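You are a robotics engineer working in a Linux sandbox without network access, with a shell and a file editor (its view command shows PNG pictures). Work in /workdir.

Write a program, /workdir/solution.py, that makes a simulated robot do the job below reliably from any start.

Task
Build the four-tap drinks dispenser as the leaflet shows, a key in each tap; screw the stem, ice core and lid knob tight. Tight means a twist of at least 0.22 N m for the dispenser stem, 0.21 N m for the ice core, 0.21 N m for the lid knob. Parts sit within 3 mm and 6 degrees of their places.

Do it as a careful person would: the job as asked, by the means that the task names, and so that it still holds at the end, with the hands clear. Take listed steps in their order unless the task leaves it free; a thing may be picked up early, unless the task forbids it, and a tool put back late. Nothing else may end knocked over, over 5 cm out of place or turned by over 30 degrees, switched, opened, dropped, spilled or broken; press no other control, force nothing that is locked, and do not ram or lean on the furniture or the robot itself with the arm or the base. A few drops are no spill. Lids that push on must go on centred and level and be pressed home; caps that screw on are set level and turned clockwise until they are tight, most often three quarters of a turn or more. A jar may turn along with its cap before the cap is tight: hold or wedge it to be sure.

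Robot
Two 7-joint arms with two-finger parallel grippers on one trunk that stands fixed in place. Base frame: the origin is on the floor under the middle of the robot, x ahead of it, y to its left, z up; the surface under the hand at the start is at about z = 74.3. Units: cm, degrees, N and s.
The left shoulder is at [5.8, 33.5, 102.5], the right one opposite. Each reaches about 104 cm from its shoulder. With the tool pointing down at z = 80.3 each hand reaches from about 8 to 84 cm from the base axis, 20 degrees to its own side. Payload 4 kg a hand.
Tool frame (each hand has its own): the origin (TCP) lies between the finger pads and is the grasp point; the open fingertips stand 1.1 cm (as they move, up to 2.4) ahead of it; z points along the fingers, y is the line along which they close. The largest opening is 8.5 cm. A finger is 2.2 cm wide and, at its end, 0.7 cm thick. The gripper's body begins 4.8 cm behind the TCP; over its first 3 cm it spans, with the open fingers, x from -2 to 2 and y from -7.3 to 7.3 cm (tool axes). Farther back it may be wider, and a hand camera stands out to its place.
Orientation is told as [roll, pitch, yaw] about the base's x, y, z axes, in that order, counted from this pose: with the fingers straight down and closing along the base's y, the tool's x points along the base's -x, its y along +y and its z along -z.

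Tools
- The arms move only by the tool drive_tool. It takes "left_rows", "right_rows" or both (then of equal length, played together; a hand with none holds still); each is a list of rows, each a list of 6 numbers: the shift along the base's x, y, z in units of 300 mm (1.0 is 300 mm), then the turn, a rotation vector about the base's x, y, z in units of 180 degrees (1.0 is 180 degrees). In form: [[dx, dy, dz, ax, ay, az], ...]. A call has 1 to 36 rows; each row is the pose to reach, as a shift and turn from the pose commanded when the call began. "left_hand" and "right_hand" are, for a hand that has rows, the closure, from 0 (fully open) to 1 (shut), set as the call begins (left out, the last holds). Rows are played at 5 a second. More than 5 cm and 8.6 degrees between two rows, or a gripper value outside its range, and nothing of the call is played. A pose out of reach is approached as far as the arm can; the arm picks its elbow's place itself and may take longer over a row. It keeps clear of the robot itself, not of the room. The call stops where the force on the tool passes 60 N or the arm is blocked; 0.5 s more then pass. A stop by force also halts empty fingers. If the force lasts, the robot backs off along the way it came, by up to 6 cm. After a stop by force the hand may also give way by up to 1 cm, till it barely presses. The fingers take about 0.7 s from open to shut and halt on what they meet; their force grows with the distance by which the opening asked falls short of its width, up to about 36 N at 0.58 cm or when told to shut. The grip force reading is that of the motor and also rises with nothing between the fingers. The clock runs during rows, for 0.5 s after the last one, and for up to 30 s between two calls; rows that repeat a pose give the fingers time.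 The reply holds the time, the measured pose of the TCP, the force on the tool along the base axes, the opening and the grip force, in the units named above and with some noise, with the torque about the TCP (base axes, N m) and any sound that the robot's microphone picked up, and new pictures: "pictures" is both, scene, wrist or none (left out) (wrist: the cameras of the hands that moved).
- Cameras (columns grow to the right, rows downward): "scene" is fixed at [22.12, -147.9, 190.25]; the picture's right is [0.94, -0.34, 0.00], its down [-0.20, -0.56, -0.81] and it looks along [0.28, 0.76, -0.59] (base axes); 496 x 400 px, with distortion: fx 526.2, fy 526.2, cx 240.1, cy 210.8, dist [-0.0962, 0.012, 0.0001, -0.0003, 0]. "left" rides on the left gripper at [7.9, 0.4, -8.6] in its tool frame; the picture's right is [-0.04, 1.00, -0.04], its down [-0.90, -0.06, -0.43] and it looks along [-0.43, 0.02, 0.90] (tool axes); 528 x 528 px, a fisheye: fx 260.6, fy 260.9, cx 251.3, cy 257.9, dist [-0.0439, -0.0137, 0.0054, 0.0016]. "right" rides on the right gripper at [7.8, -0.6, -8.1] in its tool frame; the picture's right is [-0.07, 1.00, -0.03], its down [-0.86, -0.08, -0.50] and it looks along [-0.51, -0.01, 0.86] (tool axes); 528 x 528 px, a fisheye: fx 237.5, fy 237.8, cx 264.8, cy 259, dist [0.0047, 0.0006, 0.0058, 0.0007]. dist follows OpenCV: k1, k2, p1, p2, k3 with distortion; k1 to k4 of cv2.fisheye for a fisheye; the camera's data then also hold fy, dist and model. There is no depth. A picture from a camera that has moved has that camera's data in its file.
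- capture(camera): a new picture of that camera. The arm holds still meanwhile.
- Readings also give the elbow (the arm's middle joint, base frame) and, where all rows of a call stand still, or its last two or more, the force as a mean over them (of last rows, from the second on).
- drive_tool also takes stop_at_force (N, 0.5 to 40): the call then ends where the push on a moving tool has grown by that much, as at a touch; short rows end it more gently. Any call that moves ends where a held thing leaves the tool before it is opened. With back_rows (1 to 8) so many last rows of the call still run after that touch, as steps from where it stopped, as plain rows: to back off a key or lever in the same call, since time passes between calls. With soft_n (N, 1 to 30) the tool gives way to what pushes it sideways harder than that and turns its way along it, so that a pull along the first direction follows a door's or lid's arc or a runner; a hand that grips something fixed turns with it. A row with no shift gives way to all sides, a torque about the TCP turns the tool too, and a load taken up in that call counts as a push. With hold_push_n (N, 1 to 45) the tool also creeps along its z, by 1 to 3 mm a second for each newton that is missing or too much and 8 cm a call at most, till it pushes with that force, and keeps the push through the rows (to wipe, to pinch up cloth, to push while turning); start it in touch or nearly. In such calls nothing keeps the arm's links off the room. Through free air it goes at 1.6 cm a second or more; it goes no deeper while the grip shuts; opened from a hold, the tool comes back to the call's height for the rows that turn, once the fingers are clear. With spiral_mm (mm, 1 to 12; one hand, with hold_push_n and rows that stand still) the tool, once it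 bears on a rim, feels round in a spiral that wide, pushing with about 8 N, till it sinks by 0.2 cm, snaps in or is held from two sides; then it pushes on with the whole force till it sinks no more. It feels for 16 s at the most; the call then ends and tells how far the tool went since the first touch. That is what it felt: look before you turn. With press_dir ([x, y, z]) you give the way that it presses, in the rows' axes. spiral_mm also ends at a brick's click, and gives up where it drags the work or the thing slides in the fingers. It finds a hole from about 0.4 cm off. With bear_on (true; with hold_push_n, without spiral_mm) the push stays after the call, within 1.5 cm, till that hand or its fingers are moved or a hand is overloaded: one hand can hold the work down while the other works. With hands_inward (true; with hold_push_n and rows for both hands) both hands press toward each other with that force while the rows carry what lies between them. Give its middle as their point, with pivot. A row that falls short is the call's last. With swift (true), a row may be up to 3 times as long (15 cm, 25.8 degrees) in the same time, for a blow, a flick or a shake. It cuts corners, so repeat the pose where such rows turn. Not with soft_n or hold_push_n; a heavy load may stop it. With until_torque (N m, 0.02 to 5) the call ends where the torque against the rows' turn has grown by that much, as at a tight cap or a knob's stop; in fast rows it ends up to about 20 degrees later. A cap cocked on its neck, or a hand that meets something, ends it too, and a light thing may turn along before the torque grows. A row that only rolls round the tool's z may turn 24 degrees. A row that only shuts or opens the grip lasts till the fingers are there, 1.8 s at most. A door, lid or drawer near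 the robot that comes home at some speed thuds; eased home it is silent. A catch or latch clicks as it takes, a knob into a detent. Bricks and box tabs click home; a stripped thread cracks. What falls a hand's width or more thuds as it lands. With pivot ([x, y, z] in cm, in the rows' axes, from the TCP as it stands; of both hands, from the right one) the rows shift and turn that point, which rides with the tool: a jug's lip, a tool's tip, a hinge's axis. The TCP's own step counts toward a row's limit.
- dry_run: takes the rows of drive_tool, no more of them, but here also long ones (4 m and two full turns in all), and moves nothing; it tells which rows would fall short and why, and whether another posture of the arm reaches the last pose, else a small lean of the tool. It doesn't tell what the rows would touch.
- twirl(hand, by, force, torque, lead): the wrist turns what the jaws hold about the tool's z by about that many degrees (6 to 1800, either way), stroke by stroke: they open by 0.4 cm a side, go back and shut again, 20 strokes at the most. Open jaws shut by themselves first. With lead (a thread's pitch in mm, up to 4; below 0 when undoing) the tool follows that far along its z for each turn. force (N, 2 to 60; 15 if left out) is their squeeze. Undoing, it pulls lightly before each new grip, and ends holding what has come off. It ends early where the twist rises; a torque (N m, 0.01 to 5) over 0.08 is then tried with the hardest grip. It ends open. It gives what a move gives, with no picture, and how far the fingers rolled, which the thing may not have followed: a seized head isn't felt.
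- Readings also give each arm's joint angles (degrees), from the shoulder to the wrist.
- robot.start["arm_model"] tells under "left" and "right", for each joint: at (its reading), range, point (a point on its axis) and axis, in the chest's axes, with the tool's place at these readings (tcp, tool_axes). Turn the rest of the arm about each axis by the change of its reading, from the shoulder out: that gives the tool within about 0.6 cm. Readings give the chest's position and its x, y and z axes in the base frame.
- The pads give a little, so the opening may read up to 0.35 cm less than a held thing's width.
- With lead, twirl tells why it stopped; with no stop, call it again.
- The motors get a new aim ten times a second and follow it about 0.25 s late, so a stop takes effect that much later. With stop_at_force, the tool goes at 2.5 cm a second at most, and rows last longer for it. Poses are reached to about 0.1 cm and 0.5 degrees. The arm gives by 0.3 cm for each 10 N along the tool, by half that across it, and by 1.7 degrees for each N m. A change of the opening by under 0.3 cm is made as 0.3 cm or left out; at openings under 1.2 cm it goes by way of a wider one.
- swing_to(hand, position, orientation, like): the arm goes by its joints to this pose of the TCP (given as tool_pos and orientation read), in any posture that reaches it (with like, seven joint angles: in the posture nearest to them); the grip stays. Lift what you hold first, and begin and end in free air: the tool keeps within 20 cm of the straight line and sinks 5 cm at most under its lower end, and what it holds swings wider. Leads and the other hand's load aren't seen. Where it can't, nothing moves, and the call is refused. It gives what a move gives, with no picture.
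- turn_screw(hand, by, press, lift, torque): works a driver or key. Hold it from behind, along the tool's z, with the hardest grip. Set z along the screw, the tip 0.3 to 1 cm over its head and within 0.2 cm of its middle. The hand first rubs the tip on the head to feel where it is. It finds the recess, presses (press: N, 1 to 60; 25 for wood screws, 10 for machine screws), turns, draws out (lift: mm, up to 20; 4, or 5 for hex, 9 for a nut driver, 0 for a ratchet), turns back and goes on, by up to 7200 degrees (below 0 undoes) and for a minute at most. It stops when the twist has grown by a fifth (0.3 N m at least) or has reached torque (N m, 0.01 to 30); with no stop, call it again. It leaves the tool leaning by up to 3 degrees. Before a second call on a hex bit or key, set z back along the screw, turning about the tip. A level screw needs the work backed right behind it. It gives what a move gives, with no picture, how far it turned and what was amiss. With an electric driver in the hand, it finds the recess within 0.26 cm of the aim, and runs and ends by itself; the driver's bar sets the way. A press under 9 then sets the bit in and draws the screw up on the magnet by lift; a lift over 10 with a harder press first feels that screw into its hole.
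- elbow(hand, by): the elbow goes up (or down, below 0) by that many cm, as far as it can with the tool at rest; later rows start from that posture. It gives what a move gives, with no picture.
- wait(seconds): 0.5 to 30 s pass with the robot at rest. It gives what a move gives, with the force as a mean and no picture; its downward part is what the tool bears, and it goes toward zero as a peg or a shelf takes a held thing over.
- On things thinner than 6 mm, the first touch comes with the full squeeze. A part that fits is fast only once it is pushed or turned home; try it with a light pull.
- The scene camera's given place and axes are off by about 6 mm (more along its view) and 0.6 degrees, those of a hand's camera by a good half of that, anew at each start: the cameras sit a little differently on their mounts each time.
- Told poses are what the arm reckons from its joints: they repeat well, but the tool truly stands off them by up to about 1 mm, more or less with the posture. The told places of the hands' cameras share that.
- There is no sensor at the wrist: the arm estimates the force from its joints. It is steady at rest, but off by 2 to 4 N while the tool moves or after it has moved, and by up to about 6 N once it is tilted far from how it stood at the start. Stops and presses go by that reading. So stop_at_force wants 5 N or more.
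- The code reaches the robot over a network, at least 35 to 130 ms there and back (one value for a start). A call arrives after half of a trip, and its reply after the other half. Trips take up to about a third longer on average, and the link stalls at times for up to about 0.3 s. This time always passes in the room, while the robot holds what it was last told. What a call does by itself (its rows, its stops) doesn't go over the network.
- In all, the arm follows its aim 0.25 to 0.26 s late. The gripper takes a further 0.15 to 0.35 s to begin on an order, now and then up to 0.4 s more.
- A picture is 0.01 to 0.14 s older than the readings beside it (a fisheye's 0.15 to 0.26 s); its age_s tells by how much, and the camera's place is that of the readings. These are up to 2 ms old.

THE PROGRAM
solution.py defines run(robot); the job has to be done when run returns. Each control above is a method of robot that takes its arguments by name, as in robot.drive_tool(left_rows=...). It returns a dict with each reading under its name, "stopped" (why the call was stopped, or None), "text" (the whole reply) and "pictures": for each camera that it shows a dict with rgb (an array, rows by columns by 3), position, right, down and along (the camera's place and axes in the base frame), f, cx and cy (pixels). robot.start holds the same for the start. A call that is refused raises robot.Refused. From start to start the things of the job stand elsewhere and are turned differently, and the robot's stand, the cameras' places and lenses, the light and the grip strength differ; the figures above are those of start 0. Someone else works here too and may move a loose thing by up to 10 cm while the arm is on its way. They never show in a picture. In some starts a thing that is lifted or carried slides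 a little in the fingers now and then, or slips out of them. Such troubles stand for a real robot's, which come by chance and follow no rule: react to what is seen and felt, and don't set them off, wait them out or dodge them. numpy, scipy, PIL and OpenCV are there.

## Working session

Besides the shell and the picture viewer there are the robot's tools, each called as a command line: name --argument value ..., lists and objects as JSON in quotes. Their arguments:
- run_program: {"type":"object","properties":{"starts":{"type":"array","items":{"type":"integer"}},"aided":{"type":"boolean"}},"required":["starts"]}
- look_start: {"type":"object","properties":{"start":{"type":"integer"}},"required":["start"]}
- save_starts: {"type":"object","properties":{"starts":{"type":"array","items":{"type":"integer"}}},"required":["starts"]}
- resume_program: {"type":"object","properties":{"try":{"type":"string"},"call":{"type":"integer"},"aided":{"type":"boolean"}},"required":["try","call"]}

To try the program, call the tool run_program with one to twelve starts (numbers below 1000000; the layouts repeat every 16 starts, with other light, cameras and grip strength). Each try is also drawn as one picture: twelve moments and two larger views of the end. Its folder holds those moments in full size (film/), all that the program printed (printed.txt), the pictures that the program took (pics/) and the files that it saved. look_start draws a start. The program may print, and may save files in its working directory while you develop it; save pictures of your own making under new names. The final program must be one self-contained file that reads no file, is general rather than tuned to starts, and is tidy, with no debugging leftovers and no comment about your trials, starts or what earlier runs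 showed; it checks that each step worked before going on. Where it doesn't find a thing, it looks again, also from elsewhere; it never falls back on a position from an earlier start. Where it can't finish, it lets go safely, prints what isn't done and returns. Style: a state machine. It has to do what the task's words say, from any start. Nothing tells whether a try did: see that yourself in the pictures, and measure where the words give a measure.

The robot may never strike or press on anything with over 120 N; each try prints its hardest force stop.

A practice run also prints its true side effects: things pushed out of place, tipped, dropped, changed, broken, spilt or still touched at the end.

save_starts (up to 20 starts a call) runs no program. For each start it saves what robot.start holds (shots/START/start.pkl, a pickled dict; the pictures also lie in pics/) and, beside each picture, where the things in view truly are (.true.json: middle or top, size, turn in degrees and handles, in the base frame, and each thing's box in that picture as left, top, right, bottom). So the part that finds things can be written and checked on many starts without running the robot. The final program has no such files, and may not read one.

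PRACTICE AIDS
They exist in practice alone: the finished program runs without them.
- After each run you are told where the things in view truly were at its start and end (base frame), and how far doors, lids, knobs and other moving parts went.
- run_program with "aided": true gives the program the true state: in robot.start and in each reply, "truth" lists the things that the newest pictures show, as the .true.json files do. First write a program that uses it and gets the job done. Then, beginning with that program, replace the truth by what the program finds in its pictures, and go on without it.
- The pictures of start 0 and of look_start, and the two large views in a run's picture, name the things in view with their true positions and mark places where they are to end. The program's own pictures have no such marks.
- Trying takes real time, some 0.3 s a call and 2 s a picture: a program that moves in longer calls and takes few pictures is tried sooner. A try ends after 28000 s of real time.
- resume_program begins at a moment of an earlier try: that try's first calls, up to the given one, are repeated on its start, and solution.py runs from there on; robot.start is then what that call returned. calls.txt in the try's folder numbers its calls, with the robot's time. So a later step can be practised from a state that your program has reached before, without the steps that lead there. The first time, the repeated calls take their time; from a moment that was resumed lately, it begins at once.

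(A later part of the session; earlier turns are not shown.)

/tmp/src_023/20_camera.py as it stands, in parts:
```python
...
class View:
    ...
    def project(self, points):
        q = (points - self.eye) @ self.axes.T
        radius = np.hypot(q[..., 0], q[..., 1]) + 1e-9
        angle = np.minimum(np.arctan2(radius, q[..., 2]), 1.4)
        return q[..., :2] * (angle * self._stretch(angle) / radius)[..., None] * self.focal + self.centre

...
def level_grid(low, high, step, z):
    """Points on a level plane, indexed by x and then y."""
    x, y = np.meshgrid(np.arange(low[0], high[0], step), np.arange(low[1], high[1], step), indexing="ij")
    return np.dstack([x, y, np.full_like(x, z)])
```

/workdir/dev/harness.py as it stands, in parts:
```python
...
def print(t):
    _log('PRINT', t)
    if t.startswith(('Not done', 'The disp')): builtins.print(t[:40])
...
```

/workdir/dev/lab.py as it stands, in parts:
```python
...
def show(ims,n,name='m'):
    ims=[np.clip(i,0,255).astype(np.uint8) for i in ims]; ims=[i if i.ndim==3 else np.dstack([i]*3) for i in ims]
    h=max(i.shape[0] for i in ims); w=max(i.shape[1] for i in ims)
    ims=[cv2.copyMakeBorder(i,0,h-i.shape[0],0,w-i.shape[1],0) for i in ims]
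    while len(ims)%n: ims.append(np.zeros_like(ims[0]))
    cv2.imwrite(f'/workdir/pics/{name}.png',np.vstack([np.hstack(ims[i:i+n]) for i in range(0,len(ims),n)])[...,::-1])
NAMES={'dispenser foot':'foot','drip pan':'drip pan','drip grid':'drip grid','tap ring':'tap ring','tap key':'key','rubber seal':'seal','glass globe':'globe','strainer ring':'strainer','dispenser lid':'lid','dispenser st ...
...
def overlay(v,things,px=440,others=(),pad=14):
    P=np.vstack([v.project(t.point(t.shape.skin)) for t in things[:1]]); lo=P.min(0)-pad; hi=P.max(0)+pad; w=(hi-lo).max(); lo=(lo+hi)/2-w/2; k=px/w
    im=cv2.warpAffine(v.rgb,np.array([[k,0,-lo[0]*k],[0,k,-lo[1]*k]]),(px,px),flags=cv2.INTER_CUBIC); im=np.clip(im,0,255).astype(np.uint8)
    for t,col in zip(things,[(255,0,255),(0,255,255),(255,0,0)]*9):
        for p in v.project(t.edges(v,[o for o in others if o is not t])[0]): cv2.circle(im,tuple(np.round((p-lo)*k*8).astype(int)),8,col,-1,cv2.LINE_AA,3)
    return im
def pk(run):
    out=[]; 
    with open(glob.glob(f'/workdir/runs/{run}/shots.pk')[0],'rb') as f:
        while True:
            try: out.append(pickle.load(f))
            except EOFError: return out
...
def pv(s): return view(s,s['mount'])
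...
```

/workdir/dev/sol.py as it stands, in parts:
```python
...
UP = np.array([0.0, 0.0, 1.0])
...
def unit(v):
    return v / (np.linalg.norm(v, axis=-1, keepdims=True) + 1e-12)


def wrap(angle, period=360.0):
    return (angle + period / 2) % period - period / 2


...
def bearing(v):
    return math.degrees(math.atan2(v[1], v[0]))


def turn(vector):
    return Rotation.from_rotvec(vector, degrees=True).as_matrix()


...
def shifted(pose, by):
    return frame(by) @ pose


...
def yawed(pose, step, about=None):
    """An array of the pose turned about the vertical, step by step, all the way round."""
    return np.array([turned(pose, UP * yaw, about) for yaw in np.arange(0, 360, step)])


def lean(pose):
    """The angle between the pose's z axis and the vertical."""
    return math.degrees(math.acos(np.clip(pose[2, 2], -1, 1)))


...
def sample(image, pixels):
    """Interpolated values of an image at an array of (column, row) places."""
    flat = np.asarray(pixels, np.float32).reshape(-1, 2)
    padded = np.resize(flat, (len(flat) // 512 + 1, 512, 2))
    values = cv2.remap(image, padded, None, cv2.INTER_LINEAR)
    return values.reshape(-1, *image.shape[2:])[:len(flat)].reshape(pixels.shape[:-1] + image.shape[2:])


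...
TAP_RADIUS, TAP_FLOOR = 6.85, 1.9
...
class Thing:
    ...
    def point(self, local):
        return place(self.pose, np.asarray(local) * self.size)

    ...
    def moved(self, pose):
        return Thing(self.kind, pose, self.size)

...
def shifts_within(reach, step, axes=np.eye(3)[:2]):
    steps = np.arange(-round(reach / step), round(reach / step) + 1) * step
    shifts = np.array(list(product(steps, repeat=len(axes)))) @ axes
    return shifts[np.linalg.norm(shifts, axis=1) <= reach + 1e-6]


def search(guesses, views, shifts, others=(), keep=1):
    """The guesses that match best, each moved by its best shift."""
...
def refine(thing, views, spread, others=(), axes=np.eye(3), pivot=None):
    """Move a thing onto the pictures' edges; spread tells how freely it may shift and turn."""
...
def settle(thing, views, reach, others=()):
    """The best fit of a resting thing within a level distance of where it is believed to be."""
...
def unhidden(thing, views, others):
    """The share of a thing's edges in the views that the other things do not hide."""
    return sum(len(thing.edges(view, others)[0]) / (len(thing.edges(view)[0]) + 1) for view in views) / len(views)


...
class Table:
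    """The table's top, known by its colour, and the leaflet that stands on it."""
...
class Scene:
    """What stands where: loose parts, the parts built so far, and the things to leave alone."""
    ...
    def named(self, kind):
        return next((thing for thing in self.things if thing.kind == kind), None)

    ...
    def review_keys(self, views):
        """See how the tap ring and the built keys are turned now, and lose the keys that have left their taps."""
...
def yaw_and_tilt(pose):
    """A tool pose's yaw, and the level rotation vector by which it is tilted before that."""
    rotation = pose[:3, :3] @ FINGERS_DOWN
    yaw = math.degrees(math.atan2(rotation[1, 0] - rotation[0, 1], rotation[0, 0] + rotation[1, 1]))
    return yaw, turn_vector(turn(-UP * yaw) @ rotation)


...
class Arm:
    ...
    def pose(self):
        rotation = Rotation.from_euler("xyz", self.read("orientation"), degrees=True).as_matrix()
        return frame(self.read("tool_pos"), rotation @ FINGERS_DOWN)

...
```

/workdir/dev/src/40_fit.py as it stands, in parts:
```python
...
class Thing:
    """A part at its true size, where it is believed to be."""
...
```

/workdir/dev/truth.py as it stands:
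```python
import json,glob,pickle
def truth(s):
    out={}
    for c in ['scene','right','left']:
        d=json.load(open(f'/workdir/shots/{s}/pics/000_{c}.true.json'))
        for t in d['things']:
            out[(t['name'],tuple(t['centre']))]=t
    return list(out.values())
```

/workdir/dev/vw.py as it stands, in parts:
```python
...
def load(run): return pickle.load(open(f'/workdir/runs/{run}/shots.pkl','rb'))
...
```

```bash
cd /workdir/dev; cat t_ins5.py; sed -n 1,140p src/40_fit.py
```

```text
from lab import *
sp=np.array([0.1, 0.1, 0, 0, 0, 5]); R=[]
for d in sorted(glob.glob(f'/workdir/runs/{sys.argv[1]}_*')):
    P=pk(os.path.basename(d)); I=[i for i,s in enumerate(P) if s['state']=='inspect']
    for n in I[::4]:
        s=P[n]; V=[pv(x) for x in P[n:n+4]]; S=Scene.__new__(Scene); S.size=s['size']; S.lost=[]; S.table=Table.__new__(Table); S.table.z=s['z']
        S.loose,S.built,S.fixtures=([Thing(k,p,s['size']) for k,p,w,m in s['things'] if w==c] for c in 'lbf')
        if not s['truth']: continue
        S.review_keys(V); O=[t for t in S.built if t.kind!='key']
        for seat in S.key_seats:
            G=[Thing("key", pose, S.size) for pose in yawed(seat, 6)[:30]]
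            F=sorted([refine(search(G,[v],shifts_within(.2,.07),O)[0],[v],sp,O) for v in V],key=lambda f:-f.match)
            J=refine(search(G,V,shifts_within(.2,.07),O)[0],V,sp,O); J2=refine(F[0],V,sp,O)
            tap=Thing("tap", shifted(seat, -TAP_FLOOR * S.size * UP), S.size)
            K=[x for p in P[n:n+4] for x in p['truth'] if x['name']=='tap key' and np.linalg.norm(x['centre']-J.middle)<1]
            e=lambda f:wrap(bearing(f.pose[:3,0])-K[0]['yaw'],180) if K else np.nan
            R.append([e(F[0]),e(J),e(J2),F[0].match,J.match,max(settle(tap,[v],.2).match for v in V),settle(tap,V,.2).match])
R=np.array(R); ok=~np.isnan(R[:,0])
print(ok.sum(),'best, joint, best+joint, m best, m joint, tap best, tap joint'); print(np.percentile(R[ok],[0,10,50,90,100],axis=0)); print('empty',np.percentile(R[~ok][:,3:],[0,100],axis=0) if (~ok).any() else '')
# ---------------------------------------------------------------- fitting shapes to pictures

@dataclass(eq=False)
class Thing:
    """A part at its true size, where it is believed to be."""
    kind: str
    pose: np.ndarray
    size: float
    match: float = 0.0

    @property
    def shape(self):
        return SHAPES[self.kind]

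    @property
    def at(self):
        return self.pose[:3, 3]

    @property
    def middle(self):
        return self.point(UP * self.shape.height / 2)

    @property
    def top(self):
        return self.point(UP * self.shape.height)

    @property
    def floor(self):
        """The height of its lowest point."""
        return self.point(self.shape.skin)[:, 2].min()

    @property
    def radius(self):
        """How far it reaches from its middle, seen from above."""
        return np.linalg.norm((self.point(self.shape.skin) - self.middle)[:, :2], axis=1).max()

    @property
    def certain(self):
        """Whether it matches the pictures too well to be something else."""
        faint = self.shape.tint == GLASS or (self.kind == "key" and lean(self.pose) > 45)
        return self.match > (0.31 if faint else 0.42)

    def point(self, local):
        return place(self.pose, np.asarray(local) * self.size)

    def local(self, points):
        return (points - self.at) @ self.pose[:3, :3] / self.size

    def moved(self, pose):
        return Thing(self.kind, pose, self.size)

    def resting(self, spot):
        """The thing as it is turned, resting on a level with its middle over a spot of that level."""
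        return self.moved(shifted(self.pose, spot - np.r_[self.middle[:2], self.floor]))

    def pillars(self):
        """Upright pillars (x, y, radius, top) that together enclose the thing."""
        discs = self.shape.discs
        middles, radii = self.point(discs[:, :3]), discs[:, 6] * self.size
        rise = np.linalg.norm(discs[:, 3:6] @ self.pose[:2, :3].T, axis=1)
        pillars = np.unique(np.c_[middles[:, :2], radii, middles[:, 2] + radii * rise].round(2), axis=0)
        step = pillars[:, None] - pillars
        encloses = (np.linalg.norm(step[..., :2], axis=-1) <= step[..., 2]) & (step[..., 3] >= 0)
        return pillars[encloses.sum(0) == 1]

    def edges(self, view, others=()):
        """The edge points that the view shows, and the picture's direction across each."""
        points, tangents = self.shape.edges(self.local(view.eye))
        points, tangents = self.point(points), tangents @ self.pose[:3, :3].T
        shown = view.sees(points)
        for other in others:
            shown &= ~other.shape.hides(other.local(points), other.local(view.eye))
        points = points[shown]
        along = unit(view.project(points + 0.01 * tangents[shown]) - view.project(points))
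        return points, along[:, ::-1] * [1, -1]


def edge_support(view, points, across):
    """For each edge point, from -1 to 1: has the picture an edge of that direction there?"""
    doubled = np.stack([across[:, 0] ** 2 - across[:, 1] ** 2, 2 * across[:, 0] * across[:, 1]], -1)
    return (sample(view.directions, view.project(points)) * doubled).sum(-1)


def match(thing, views, others=()):
    support = np.concatenate([edge_support(view, *thing.edges(view, others)) for view in views])
    return float(support.sum() / (len(support) + 10))


def best(fits):
    return max(fits, key=lambda fit: fit.match)


def shifts_within(reach, step, axes=np.eye(3)[:2]):
    steps = np.arange(-round(reach / step), round(reach / step) + 1) * step
    shifts = np.array(list(product(steps, repeat=len(axes)))) @ axes
    return shifts[np.linalg.norm(shifts, axis=1) <= reach + 1e-6]


def search(guesses, views, shifts, others=(), keep=1):
    """The guesses that match best, each moved by its best shift."""
    found = []
    for guess in guesses:
        total, count = np.zeros(len(shifts)), 10
        for view in views:
            points, across = guess.edges(view, others)
            thin = slice(None, None, len(points) // 150 + 1)
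            total += edge_support(view, points[thin] + shifts[:, None], across[thin]).sum(1)
            count += len(points[thin])
        found.append(guess.moved(shifted(guess.pose, shifts[total.argmax()])))
        found[-1].match = total.max() / count
    return sorted(found, key=lambda thing: -thing.match)[:keep]


def pixel_slopes(view, points):
    """How each point's pixel moves with its place: an array of 2 x 3 matrices."""
    return np.stack([view.project(points + 0.01 * e) - view.project(points) for e in np.eye(3)], -1) / 0.01


def motions(points, pivot, axes=np.eye(3)):
    """How points move per cm along, and per degree about, three axes: 3 x 6 matrices."""
    slides = np.broadcast_to(axes.T, (len(points), 3, 3))
    turns = np.stack([np.cross(axis, points - pivot) for axis in axes], -1)
    return np.concatenate([slides, np.radians(turns)], -1)


def edge_offsets(view, points, across, reach):
    """How many pixels off the nearest clear edge lies from each point, and how clear it is."""
    steps = np.arange(-2 * reach - 1, 2 * reach + 1.1, 0.5)
    line = view.project(points)[:, None] + steps[:, None] * across[:, None]
    along = (across[:, ::-1] * [1, -1])[:, None]
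    profile = sum(sample(view.smooth, line + k * along) for k in (-1.2, 0, 1.2)) / 3
    slope = np.linalg.norm(profile[:, 2:] - profile[:, :-2], axis=-1)
    before, here, after = slope[:, :-2], slope[:, 1:-1], slope[:, 2:]
    clear = here ** 2 / (here ** 2 + (view.grain + 1.5) ** 2)
    appeal = clear * here ** 0.4 * np.exp(-0.5 * (steps[2:-2] / reach) ** 2) * ((here >= before) & (here > after))
    peak = np.arange(len(points)), appeal.argmax(1)
    fine = 0.25 * (before - after)[peak] / np.minimum((before + after - 2 * here)[peak], -1e-6)
    return steps[2:-2][peak[1]] + np.clip(fine, -0.25, 0.25), clear[peak] * (appeal[peak] > 0)
```

```bash
cd /workdir/dev; sed -n 140,212p src/40_fit.py; cat > t_ins6.py <<'E'
from lab import *
ims=[]
for run,n,b in (('042_start39',93,100),('042_start33',80,-108),('042_start37',93,-6)):
    P=pk(run); s=P[n]; V=[pv(x) for x in P[n:n+4]]; S=Scene.__new__(Scene); S.size=s['size']; S.lost=[]; S.table=Table.__new__(Table); S.table.z=s['z']
    S.loose,S.built,S.fixtures=([Thing(k,p,s['size']) for k,p,w,m in s['things'] if w==c] for c in 'lbf')
    S.review_keys(V); O=[t for t in S.built if t.kind!='key']; ring=S.named('tap ring')
    k=min((t for t in S.built if t.kind=='key'),key=lambda k:abs(wrap(bearing(k.at-ring.at)-b)))
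    ims+=[overlay(v,[k],300,O,8) for v in V]
show(ims,4)
E
python t_ins6.py
```

```text
def refine(thing, views, spread, others=(), axes=np.eye(3), pivot=None):
    """Move a thing onto the pictures' edges; spread tells how freely it may shift and turn."""
    pivot = thing.middle if pivot is None else pivot
    stiffness, moved = 1 / np.maximum(spread, 1e-4) ** 2, np.zeros(6)
    for reach in (2.0, 1.5, 1.0, 1.0):
        normal, pull = np.diag(stiffness), -stiffness * moved
        for view in views:
            points, across = thing.edges(view, others)
            if len(points):
                offset, clear = edge_offsets(view, points, across, reach)
                rows = np.einsum("ni,nij,njk->nk", across, pixel_slopes(view, points), motions(points, pivot, axes))
                weight = clear / (1 + (offset / (0.6 * reach)) ** 2) ** 2
                normal, pull = normal + (rows.T * weight) @ rows, pull + (rows.T * weight) @ offset
        step = np.linalg.solve(normal, pull)
        moved += step
        thing = thing.moved(shifted(turned(thing.pose, step[3:] @ axes, pivot), step[:3] @ axes))
        pivot = pivot + step[:3] @ axes
    thing.match = match(thing, views, others)
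    return thing


def settle(thing, views, reach, others=()):
    """The best fit of a resting thing within a level distance of where it is believed to be."""
    step = 1.3 * min(np.linalg.norm(view.eye - thing.middle) / view.focal[0] for view in views)
    turns = thing.shape.turns * np.array([0, -0.5, 0.5]) if thing.shape.folds else [0]
    guesses = [thing.moved(turned(thing.pose, UP * angle)) for angle in turns]
    found = search(guesses, views, shifts_within(reach, step), others)[0]
    return refine(found, views, np.array([0.3, 0.3, 0, 0, 0, 3]), others)


def locate(thing, views, others=()):
    """The best fit, in several views at once, of a thing that may also be higher, lower or tipped."""
    found = search([thing], views, shifts_within(1.05, 0.15, np.eye(3)), others)[0]
    for _ in range(2):
        found = refine(found, views, np.array([0.5, 0.5, 0.5, 6, 6, 6]), others)
    return found


def level_or_cocked(lid, view):
    """The fit of a lid as it is given, unless the view shows clearly that one side rides on the rim."""
    guesses = [lid.moved(turned(lid.pose, 4 * heading(a), lid.at + 4.3 * heading(a - 90))) for a in range(0, 360, 30)]
    level, *cocked = [refine(guess, [view], np.array([0.2, 0.2, 0.3, 1, 1, 0]))
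                      for guess in [lid] + search(guesses, [view], shifts_within(0.6, 0.07), keep=3)]
    return best(cocked) if best(cocked).match > level.match + 0.05 else lid


def refit_held(thing, view, pivot, play):
    """A held thing as it was, unless the view shows that it has slid down or swung about the pivot.

    The play tells how far it can do so, along and about: the pads, the closing line, the vertical.
    """
    closing, play = view.tool[:3, 1], np.array(play, float)
    axes = np.array([unit(np.cross(closing, UP)), closing, UP])
    shares = np.array(list(product(*[np.linspace(-1, 1, 25) if free else [0] for free in play])))
    shares = shares[shares[:, 2] < 0.2]
    slides, swings = (shares * play)[:, :3] @ axes, (shares * play)[:, 3:] @ axes
    points, across = thing.edges(view)
    tried = pivot + slides[:, None] + (points - pivot) @ turn(-swings)
    n = np.argmax(edge_support(view, tried, across).mean(1) - 0.06 * np.linalg.norm(shares, axis=1))
    found = thing.moved(shifted(turned(thing.pose, swings[n], pivot), slides[n]))
    found = refine(found, [view], play / 10, (), axes, pivot + slides[n])
    doubt = min(0.01 + 0.3 * np.linalg.norm(shares[n]), 0.07)
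    return found if found.match > match(thing, [view]) + doubt else thing


def best_views(thing, views, count):
    """The nearest views that show nearly all of a thing."""
    skin = thing.point(thing.shape.skin[::3])
    showing = [view for view in views if view.sees(skin).mean() > 0.85]
    return sorted(showing, key=lambda view: np.linalg.norm(view.eye - thing.middle))[:count]
```

View /workdir/pics/m.png

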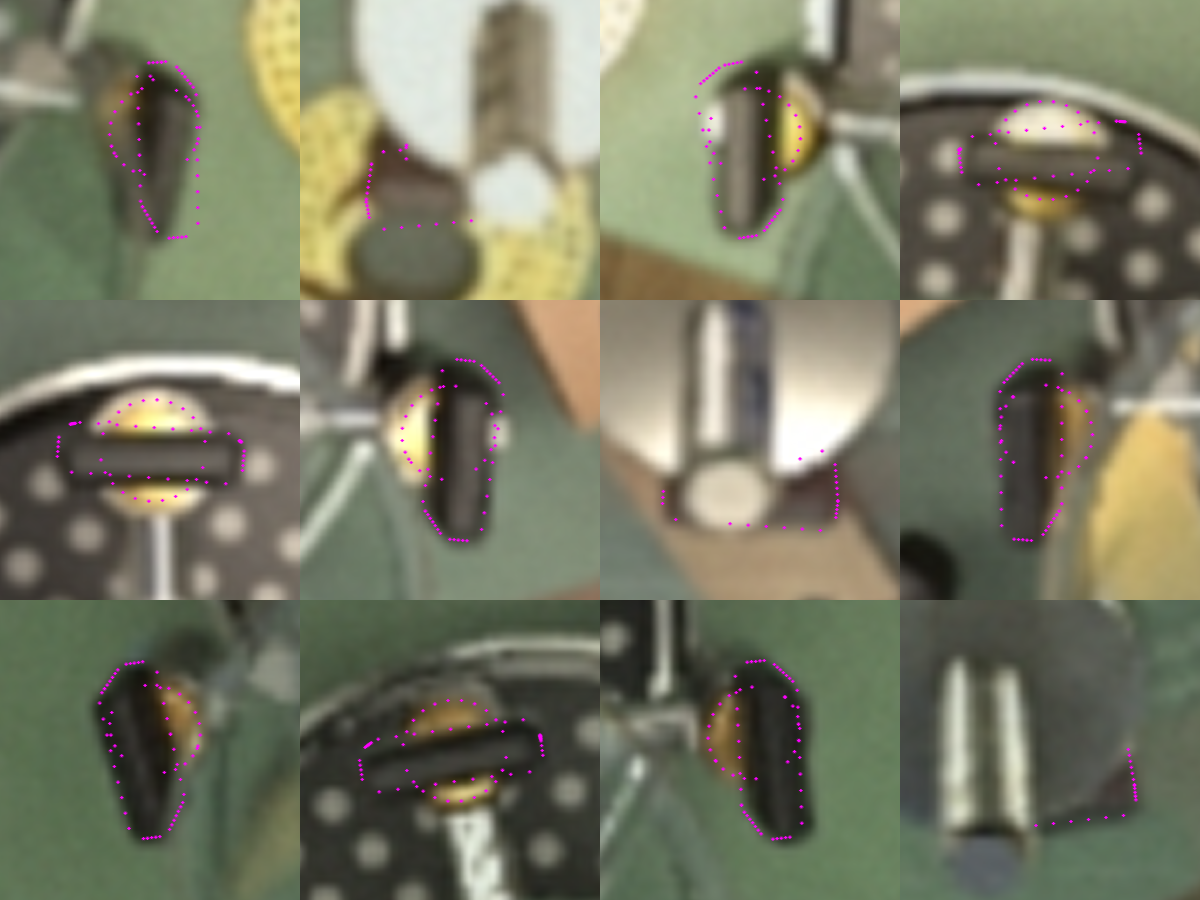

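```bash
cd /workdir/dev; cat > t_ins7.py <<'E'
from lab import *
sp=np.array([0.1, 0.1, 0, 0, 0, 5]); R=[]
for d in sorted(glob.glob(f'/workdir/runs/{sys.argv[1]}_*')):
    P=pk(os.path.basename(d)); I=[i for i,s in enumerate(P) if s['state']=='inspect']
    for n in I[::4]:
        s=P[n]; V=[pv(x) for x in P[n:n+4]]; S=Scene.__new__(Scene); S.size=s['size']; S.lost=[]; S.table=Table.__new__(Table); S.table.z=s['z']
        S.loose,S.built,S.fixtures=([Thing(k,p,s['size']) for k,p,w,m in s['things'] if w==c] for c in 'lbf')
        if not s['truth']: continue
        S.review_keys(V); O=[t for t in S.built if t.kind!='key']
        ry=[t['yaw'] for t in s['truth'] if t['name']=='tap ring'][0]
        for seat in S.key_seats:
            G=[Thing("key", pose, S.size) for pose in yawed(seat, 6)[:30]]
            J=refine(search(G,V,shifts_within(.2,.07),O)[0],V,sp,O)
            W=[v for v in V if unhidden(G[0],[v],O)>0.7]
            F=max(([search([g],[v],shifts_within(.28,.07),O)[0] for v in W] for g in G),key=lambda fs:sum(f.match for f in fs))
            F2=[refine(f,[v],sp,O) for f,v in zip(F,W)]
            K=[x for p in P[n:n+4] for x in p['truth'] if x['name']=='tap key' and np.linalg.norm(x['centre']-J.middle)<1]
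            e=lambda f:wrap(bearing(f.pose[:3,0])-bearing(seat[:3,0])-K[0]['yaw']+ry,90) if K else np.nan
            tap=Thing("tap", shifted(seat, -TAP_FLOOR * S.size * UP), S.size)
            R.append([e(J),e(F[0]),np.mean([e(f) for f in F2]),np.median([e(f) for f in F2]),len(W),np.mean([f.match for f in F2]),np.mean([settle(tap,[v],.2).match for v in W])])
R=np.array(R); ok=~np.isnan(R[:,0])
print(ok.sum(),'joint coarse mean median n m tap'); print(np.percentile(R[ok],[0,3,10,50,90,97,100],axis=0)); print('empty',R[~ok][:,4:]); print((R[ok,5]-R[ok,6]).min())
E
time python t_ins7.py 042
```

```text
94 joint coarse mean median n m tap
[[ -5.31 -19.   -16.51 -17.92   3.     0.32   0.01]
 [ -4.86  -8.    -6.12  -6.6    3.     0.35   0.05]
 [ -3.8   -4.    -3.55  -3.78   3.     0.38   0.08]
 [ -0.96   0.    -0.99  -0.78   3.     0.44   0.12]
 [  0.55   1.     0.86   0.74   4.     0.5    0.17]
 [  1.37   5.21   3.67   4.43   4.     0.52   0.18]
 [ 11.95  17.    19.48  20.22   4.     0.53   0.2 ]]
empty [[3.   0.26 0.39]
 [3.   0.3  0.4 ]]
0.22023202693172486
real	4m1.581s
user	4m1.003s
sys	0m0.644s
```

```bash
cd /workdir/dev; cat src/20_camera.py | sed -n 1,45p; grep -n "def level_grid" -A6 src/*.py; cat > t_ins8.py <<'E'
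from lab import *
D=[]
if not os.path.exists('ins.pkl'):
  for d in sorted(glob.glob(f'/workdir/runs/042_*')):
    P=pk(os.path.basename(d)); I=[i for i,s in enumerate(P) if s['state']=='inspect']
    for n in I[::4]:
        s=P[n]; V=[pv(x) for x in P[n:n+4]]; S=Scene.__new__(Scene); S.size=s['size']; S.lost=[]; S.table=Table.__new__(Table); S.table.z=s['z']
        S.loose,S.built,S.fixtures=([Thing(k,p,s['size']) for k,p,w,m in P[n+4]['things'] if w==c] for c in 'lbf')
        O=[t for t in S.built if t.kind!='key']
        for k in S.built:
            K=[x for p in P[n:n+4] for x in p['truth'] if x['name']=='tap key' and np.linalg.norm(x['centre']-k.middle)<1]
            if k.kind=='key' and K:
                g=level_grid((-2,-2),(2.01,2.01),0.05,0)
                D.append((K[0]['yaw'],bearing(k.pose[:3,0]),[(unit(v.eye-k.top)[2],unhidden(k,[v],O),v.grain,sample(v.smooth,v.project(g+k.point(3.2*UP)))) for v in V]))
  pickle.dump(D,open('ins.pkl','wb'))
D=pickle.load(open('ins.pkl','rb')); g=level_grid((-2,-2),(2.01,2.01),0.05,0); r=np.linalg.norm(g,axis=-1)
print('old',np.percentile([wrap(b-a,180) for a,b,_ in D],[0,3,10,50,90,97,100]))
for rad,p,top,lg in product((0.45,0.6,0.8),(1,2),(1,3),(0,1)):
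    E=[]
    for a,b,V in D:
        t=0
        for st,u,gr,im in sorted(V,key=lambda v:-v[0])[:top]:
            gx,gy=np.gradient(np.log(im.mean(-1)+10) if lg else im.mean(-1)); c=(gx+1j*gy)[r<rad]
            z=(c**2/(abs(c)+1e-6)**(2-p)); t+=z.sum()/abs(z).sum()
        E.append(wrap(np.degrees(np.angle(t))/2+90-a,180))
    print(rad,p,top,lg,np.percentile(E,[0,3,10,50,90,97,100]))
E
time python t_ins8.py
```

```text
# ---------------------------------------------------------------- pictures

class View:
    """A hand camera's picture, with the place that it was taken from."""

    def __init__(self, picture, side, tool, gap, mount):
        self.side, self.tool, self.gap = side, tool, round(gap, 1)
        self.rgb = np.asarray(picture["rgb"], np.float32)
        self.told_eye = np.array(picture["position"], float)
        self.told_axes = np.array([picture["right"], picture["down"], picture["along"]], float)
        self.focal = np.array([picture["f"], picture.get("fy", picture["f"])])
        self.centre = np.array([picture["cx"], picture["cy"]])
        self.lens = np.array(picture["dist"], float)
        self.size = np.array(self.rgb.shape[1::-1])
        self.smooth = cv2.GaussianBlur(self.rgb, (0, 0), 0.6)
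        self.grain, self.directions = edge_directions(self.smooth)
        self.mount = mount

    @property
    def eye(self):
        """The camera's place, corrected by the mount: a shift and a turn in its own axes."""
        return self.told_eye + self.mount[:3] @ self.told_axes

    @property
    def axes(self):
        return cv2.Rodrigues(np.radians(self.mount[3:]))[0] @ self.told_axes

    def from_pose(self, tool):
        """The same camera at another tool pose, to tell what it would see from there."""
        view, change = copy(self), tool @ np.linalg.inv(self.tool)
        view.tool, view.told_eye, view.told_axes = tool, place(change, self.told_eye), self.told_axes @ change[:3, :3].T
        return view

    def _stretch(self, angle):
        a2, k = angle * angle, self.lens
        return 1 + a2 * (k[0] + a2 * (k[1] + a2 * (k[2] + a2 * k[3])))

    def project(self, points):
        q = (points - self.eye) @ self.axes.T
        radius = np.hypot(q[..., 0], q[..., 1]) + 1e-9
        angle = np.minimum(np.arctan2(radius, q[..., 2]), 1.4)
        return q[..., :2] * (angle * self._stretch(angle) / radius)[..., None] * self.focal + self.centre

    def rays(self, pixels):
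        m = (pixels - self.centre) / self.focal
src/20_camera.py:87:def level_grid(low, high, step, z):
src/20_camera.py-88-    """Points on a level plane, indexed by x and then y."""
src/20_camera.py-89-    x, y = np.meshgrid(np.arange(low[0], high[0], step), np.arange(low[1], high[1], step), indexing="ij")
src/20_camera.py-90-    return np.dstack([x, y, np.full_like(x, z)])
src/20_camera.py-91-
src/20_camera.py-92-
old [-5.14 -4.5  -3.36 -0.26  1.45  2.3  13.9 ]
0.45 1 1 0 [-7.98 -5.21 -3.96 -0.69  1.77  2.64  7.1 ]
0.45 1 1 1 [-6.64 -4.57 -3.72 -0.94  1.43  2.67  6.72]
0.45 1 3 0 [-12.1  -11.07  -8.04  -2.32   2.     3.63   7.12]
0.45 1 3 1 [-12.22 -11.18  -7.99  -2.41   1.9    3.75   7.63]
0.45 2 1 0 [-8.75 -7.08 -4.46 -1.05  2.9   4.21 10.47]
0.45 2 1 1 [-7.04 -5.31 -4.32 -0.98  2.04  3.08  7.97]
0.45 2 3 0 [-12.45 -11.92  -8.05  -2.57   2.43   5.3    7.35]
0.45 2 3 1 [-12.85 -12.17  -8.2   -2.71   2.4    4.91   7.97]
0.6 1 1 0 [-7.61 -6.05 -4.01 -0.4   1.88  3.73  6.59]
0.6 1 1 1 [-7.21 -5.71 -3.89 -0.48  1.79  3.11  5.58]
0.6 1 3 0 [-12.86 -11.51  -7.43  -2.43   2.79   4.32   5.9 ]
0.6 1 3 1 [-12.49 -11.12  -7.41  -2.58   2.99   4.22   5.95]
0.6 2 1 0 [-7.74 -6.56 -4.83 -0.6   2.29  4.27  7.11]
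0.6 2 1 1 [-8.66 -5.79 -4.28 -0.75  2.11  3.5   5.91]
0.6 2 3 0 [-14.17 -11.95  -7.58  -2.66   2.68   5.07   6.06]
0.6 2 3 1 [-13.61 -11.37  -7.5   -3.17   2.89   4.72   6.17]
0.8 1 1 0 [-16.01  -4.49  -2.37   0.45   3.76   7.3   16.97]
0.8 1 1 1 [-16.06  -4.49  -2.8   -0.     3.07   7.58  13.27]
0.8 1 3 0 [-12.53 -11.81  -7.82  -2.57   3.4    5.39   6.89]
0.8 1 3 1 [-12.65 -11.01  -8.    -2.9    3.22   5.11   6.62]
0.8 2 1 0 [-10.86  -3.49  -2.39   0.15   3.76   6.77  23.91]
0.8 2 1 1 [-14.    -4.    -2.57  -0.08   3.79   7.18  20.18]
0.8 2 3 0 [-13.27 -12.22  -8.47  -2.26   3.33   5.68   6.99]
0.8 2 3 1 [-14.23 -11.43  -7.84  -2.97   3.25   5.31   6.9 ]
real	0m5.266s
user	0m4.799s
sys	0m0.546s
```

```bash
cd /workdir/dev; cat > t_sb.py <<'E'
from lab import *
kind=sys.argv[2]; sup=sys.argv[3]
for d in sorted(glob.glob(f'/workdir/runs/{sys.argv[1]}_*')):
    run=os.path.basename(d); P=pk(run); I=[n for n,s in enumerate(P[:-1]) if s['kind']==kind and s['state']=='aim' and s['goal'][2,3]>s['z']+5]
    if not I: continue
    s,nx=P[I[0]],P[I[0]+1]; held=nx['held'] if nx['held'] is not None else s['held']; R=turn(UP*bearing(s['tool'][:3,0]))
    T={NAMES.get(t['name']):t for t in s['truth']}; me=Thing(kind,s['tool']@held,s['size'])
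    print(run[9:],s['side'][0],len(I)-1,'tilt',round(np.linalg.norm(yaw_and_tilt(s['tool'])[1])),'held err',(me.middle-T[kind]['centre'])@R,T[kind]['tilt'],round(lean(me.pose)),'goal err',((nx['goal'][:3,3]-T[sup]['centre'])@R)[:2],T[sup]['tilt'])
E
python t_sb.py 042 seal stem; python t_low.py 042 seal | cut -c1-60 | paste -sd' ' | tr -s ' ' | cut -c1-1500
```

```text
33 r 0 tilt 0 held err [-0.12 -0.09 -0.04] 0 0 goal err [-0.01 -0.1 ] 0
34 r 3 tilt 0 held err [-0.03 -0.07  0.  ] 0 0 goal err [-0.07 -0.2 ] 0
35 r 0 tilt 0 held err [ 0.01  0.02 -0.01] 0 0 goal err [ 0.03 -0.07] 0
36 r 3 tilt 0 held err [-0.08  0.03  0.08] 0 0 goal err [0.08 0.07] 0
37 r 4 tilt 11 held err [-0.18  0.   -0.24] 1 0 goal err [-0.06 -0.16] 0
38 r 4 tilt 0 held err [-0.19 -0.05 -0.12] 0 0 goal err [ 0.07 -0.17] 0
39 r 0 tilt 0 held err [-0.01  0.01  0.11] 0 0 goal err [ 0.05 -0.02] 0
40 l 3 tilt 10 held err [-0.1  -0.02 -0.13] 0 0 goal err [ 0.09 -0.08] 0
42 r 3 tilt 0 held err [-0.13  0.04 -0.11] 0 0 goal err [ 0.04 -0.09] 0
43 r 3 tilt 1 held err [-0.03 -0.01  0.07] 1 0 goal err [ 0.15 -0.09] 0
44 r 0 tilt 0 held err [-0.01 -0.01 -0.  ] 0 0 goal err [-0.01 -0.04] 0
46 r 0 tilt 0 held err [-0.09  0.02  0.03] 0 0 goal err [-0.04 -0.06] 0
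042 33 [0.01 0.05 0.44] 042 34 [0.06 0.03 2.33] 042 34 [0.04 0.01 0.84] 042 34 [ 0.18 -0.02 2.37] 042 34 [-0.09 -0.01 0.26] 042 35 [-0.01 -0.04 0.28] 042 36 [-0.08 0.01 1.02] 042 36 [ 0.01 -0.01 2.45] 042 36 [ 0.26 -0.01 2.52] 042 36 [-0.17 0.01 0.41] 042 37 [0.03 0.04 2.27] 042 37 [ 0.02 -0.07 2.22] 042 37 [0.13 0.11 2.28] 042 37 [-0.03 -0.16 2.21] 042 37 [-0.12 0.08 2.29] | [ 0.02 -0.11 -0.05] F0.3 -0.3 042 38 [-0.04 -0.08 2.28] 042 38 [0.04 0.03 2.28] 042 38 [ 0.12 -0.01 2.27] 042 38 [-0.14 -0.04 2.21] 042 38 [-0.03 0.1 2.23] | [-0.19 0.07 -0.05] F-1.0 -0. 042 39 [-0.07 -0.02 0.28] 042 40 [-0.03 -0. 2.36] 042 40 [-0.04 0.07 2.34] 042 40 [ 0.09 -0.1 2.46] 042 40 [-0.08 0.17 0.37] 042 42 [ 0.01 -0.02 2.29] 042 42 [-0.04 0. 2.23] 042 42 [0.1 0.06 2.27] 042 42 [-0.16 0. 0.3 ] 042 43 [-0.11 0.03 2.35] 042 43 [0.09 0.06 2.29] 042 43 [0.11 0.1 2.3 ] 042 43 [-0.2 -0.12 0.51] 042 44 [-0.04 -0.03 0.28] 042 46 [-0.07 -0.08 0.31] 
```

```bash
cd /workdir/dev; cat > t_gz.py <<'E'
from lab import *
R={}
for d in sorted(glob.glob(f'/workdir/runs/042_*')+glob.glob(f'/workdir/runs/027_*')):
    run=os.path.basename(d); P=pk(run)
    for n,s in enumerate(P[:-1]):
        k=s['kind']
        if s['state']!='grasp' or k not in ('seal','lid','strainer','knob','tap ring') or P[n+1]['state']!='lift': continue
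        t=[Thing(k,p,s['size']) for k,p,w,m in s['things'] if m][0]; v=pv(s); nx=P[n+1]
        T=[x for x in nx['truth'] or [] if NAMES.get(x['name'])==k]
        if not T or T[0]['tilt']>1 or lean(t.pose)>2: continue
        row=[]
        for sp in (None,[.1,.1,0,.3,.3,0],[.1,.1,.1,.3,.3,0],[.1,.1,.02,.3,.3,0]):
            f=t if sp is None else refine(t,[v],np.array(sp),pivot=t.at)
            e=(f.moved(nx['tool']@np.linalg.inv(s['tool'])@f.pose).middle-T[0]['centre'])@turn(UP*bearing(s['tool'][:3,0])); row+=list(e)
        R.setdefault(k,[]).append(row)
for k,v in R.items(): print(k,len(v),'\n',np.mean(v,0),'\n',np.std(v,0))
E
python t_gz.py
```

```text
tap ring 24 
 [-0.02  0.01 -0.04 -0.02 -0.01 -0.04 -0.02 -0.01 -0.01 -0.02 -0.01 -0.03] 
 [0.07 0.05 0.05 0.07 0.05 0.05 0.07 0.05 0.06 0.07 0.05 0.05]
seal 24 
 [-0.06 -0.01 -0.05 -0.07 -0.04 -0.05 -0.09 -0.04 -0.08 -0.07 -0.04 -0.05] 
 [0.07 0.06 0.1  0.08 0.05 0.1  0.06 0.05 0.07 0.08 0.05 0.1 ]
strainer 25 
 [-0.07  0.01 -0.04 -0.1  -0.01 -0.04 -0.08 -0.01 -0.   -0.1  -0.01 -0.03] 
 [0.05 0.05 0.06 0.05 0.05 0.06 0.05 0.05 0.06 0.05 0.05 0.06]
lid 25 
 [-0.06  0.01 -0.04 -0.06 -0.02 -0.04 -0.05 -0.03  0.02 -0.06 -0.02 -0.02] 
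 [0.07 0.07 0.05 0.07 0.07 0.05 0.07 0.07 0.04 0.07 0.07 0.05]
knob 22 
 [-0.06 -0.01 -0.05 -0.06 -0.03 -0.05 -0.04 -0.03 -0.01 -0.06 -0.03 -0.05] 
 [0.05 0.05 0.06 0.05 0.05 0.06 0.05 0.05 0.07 0.05 0.05 0.06]
```

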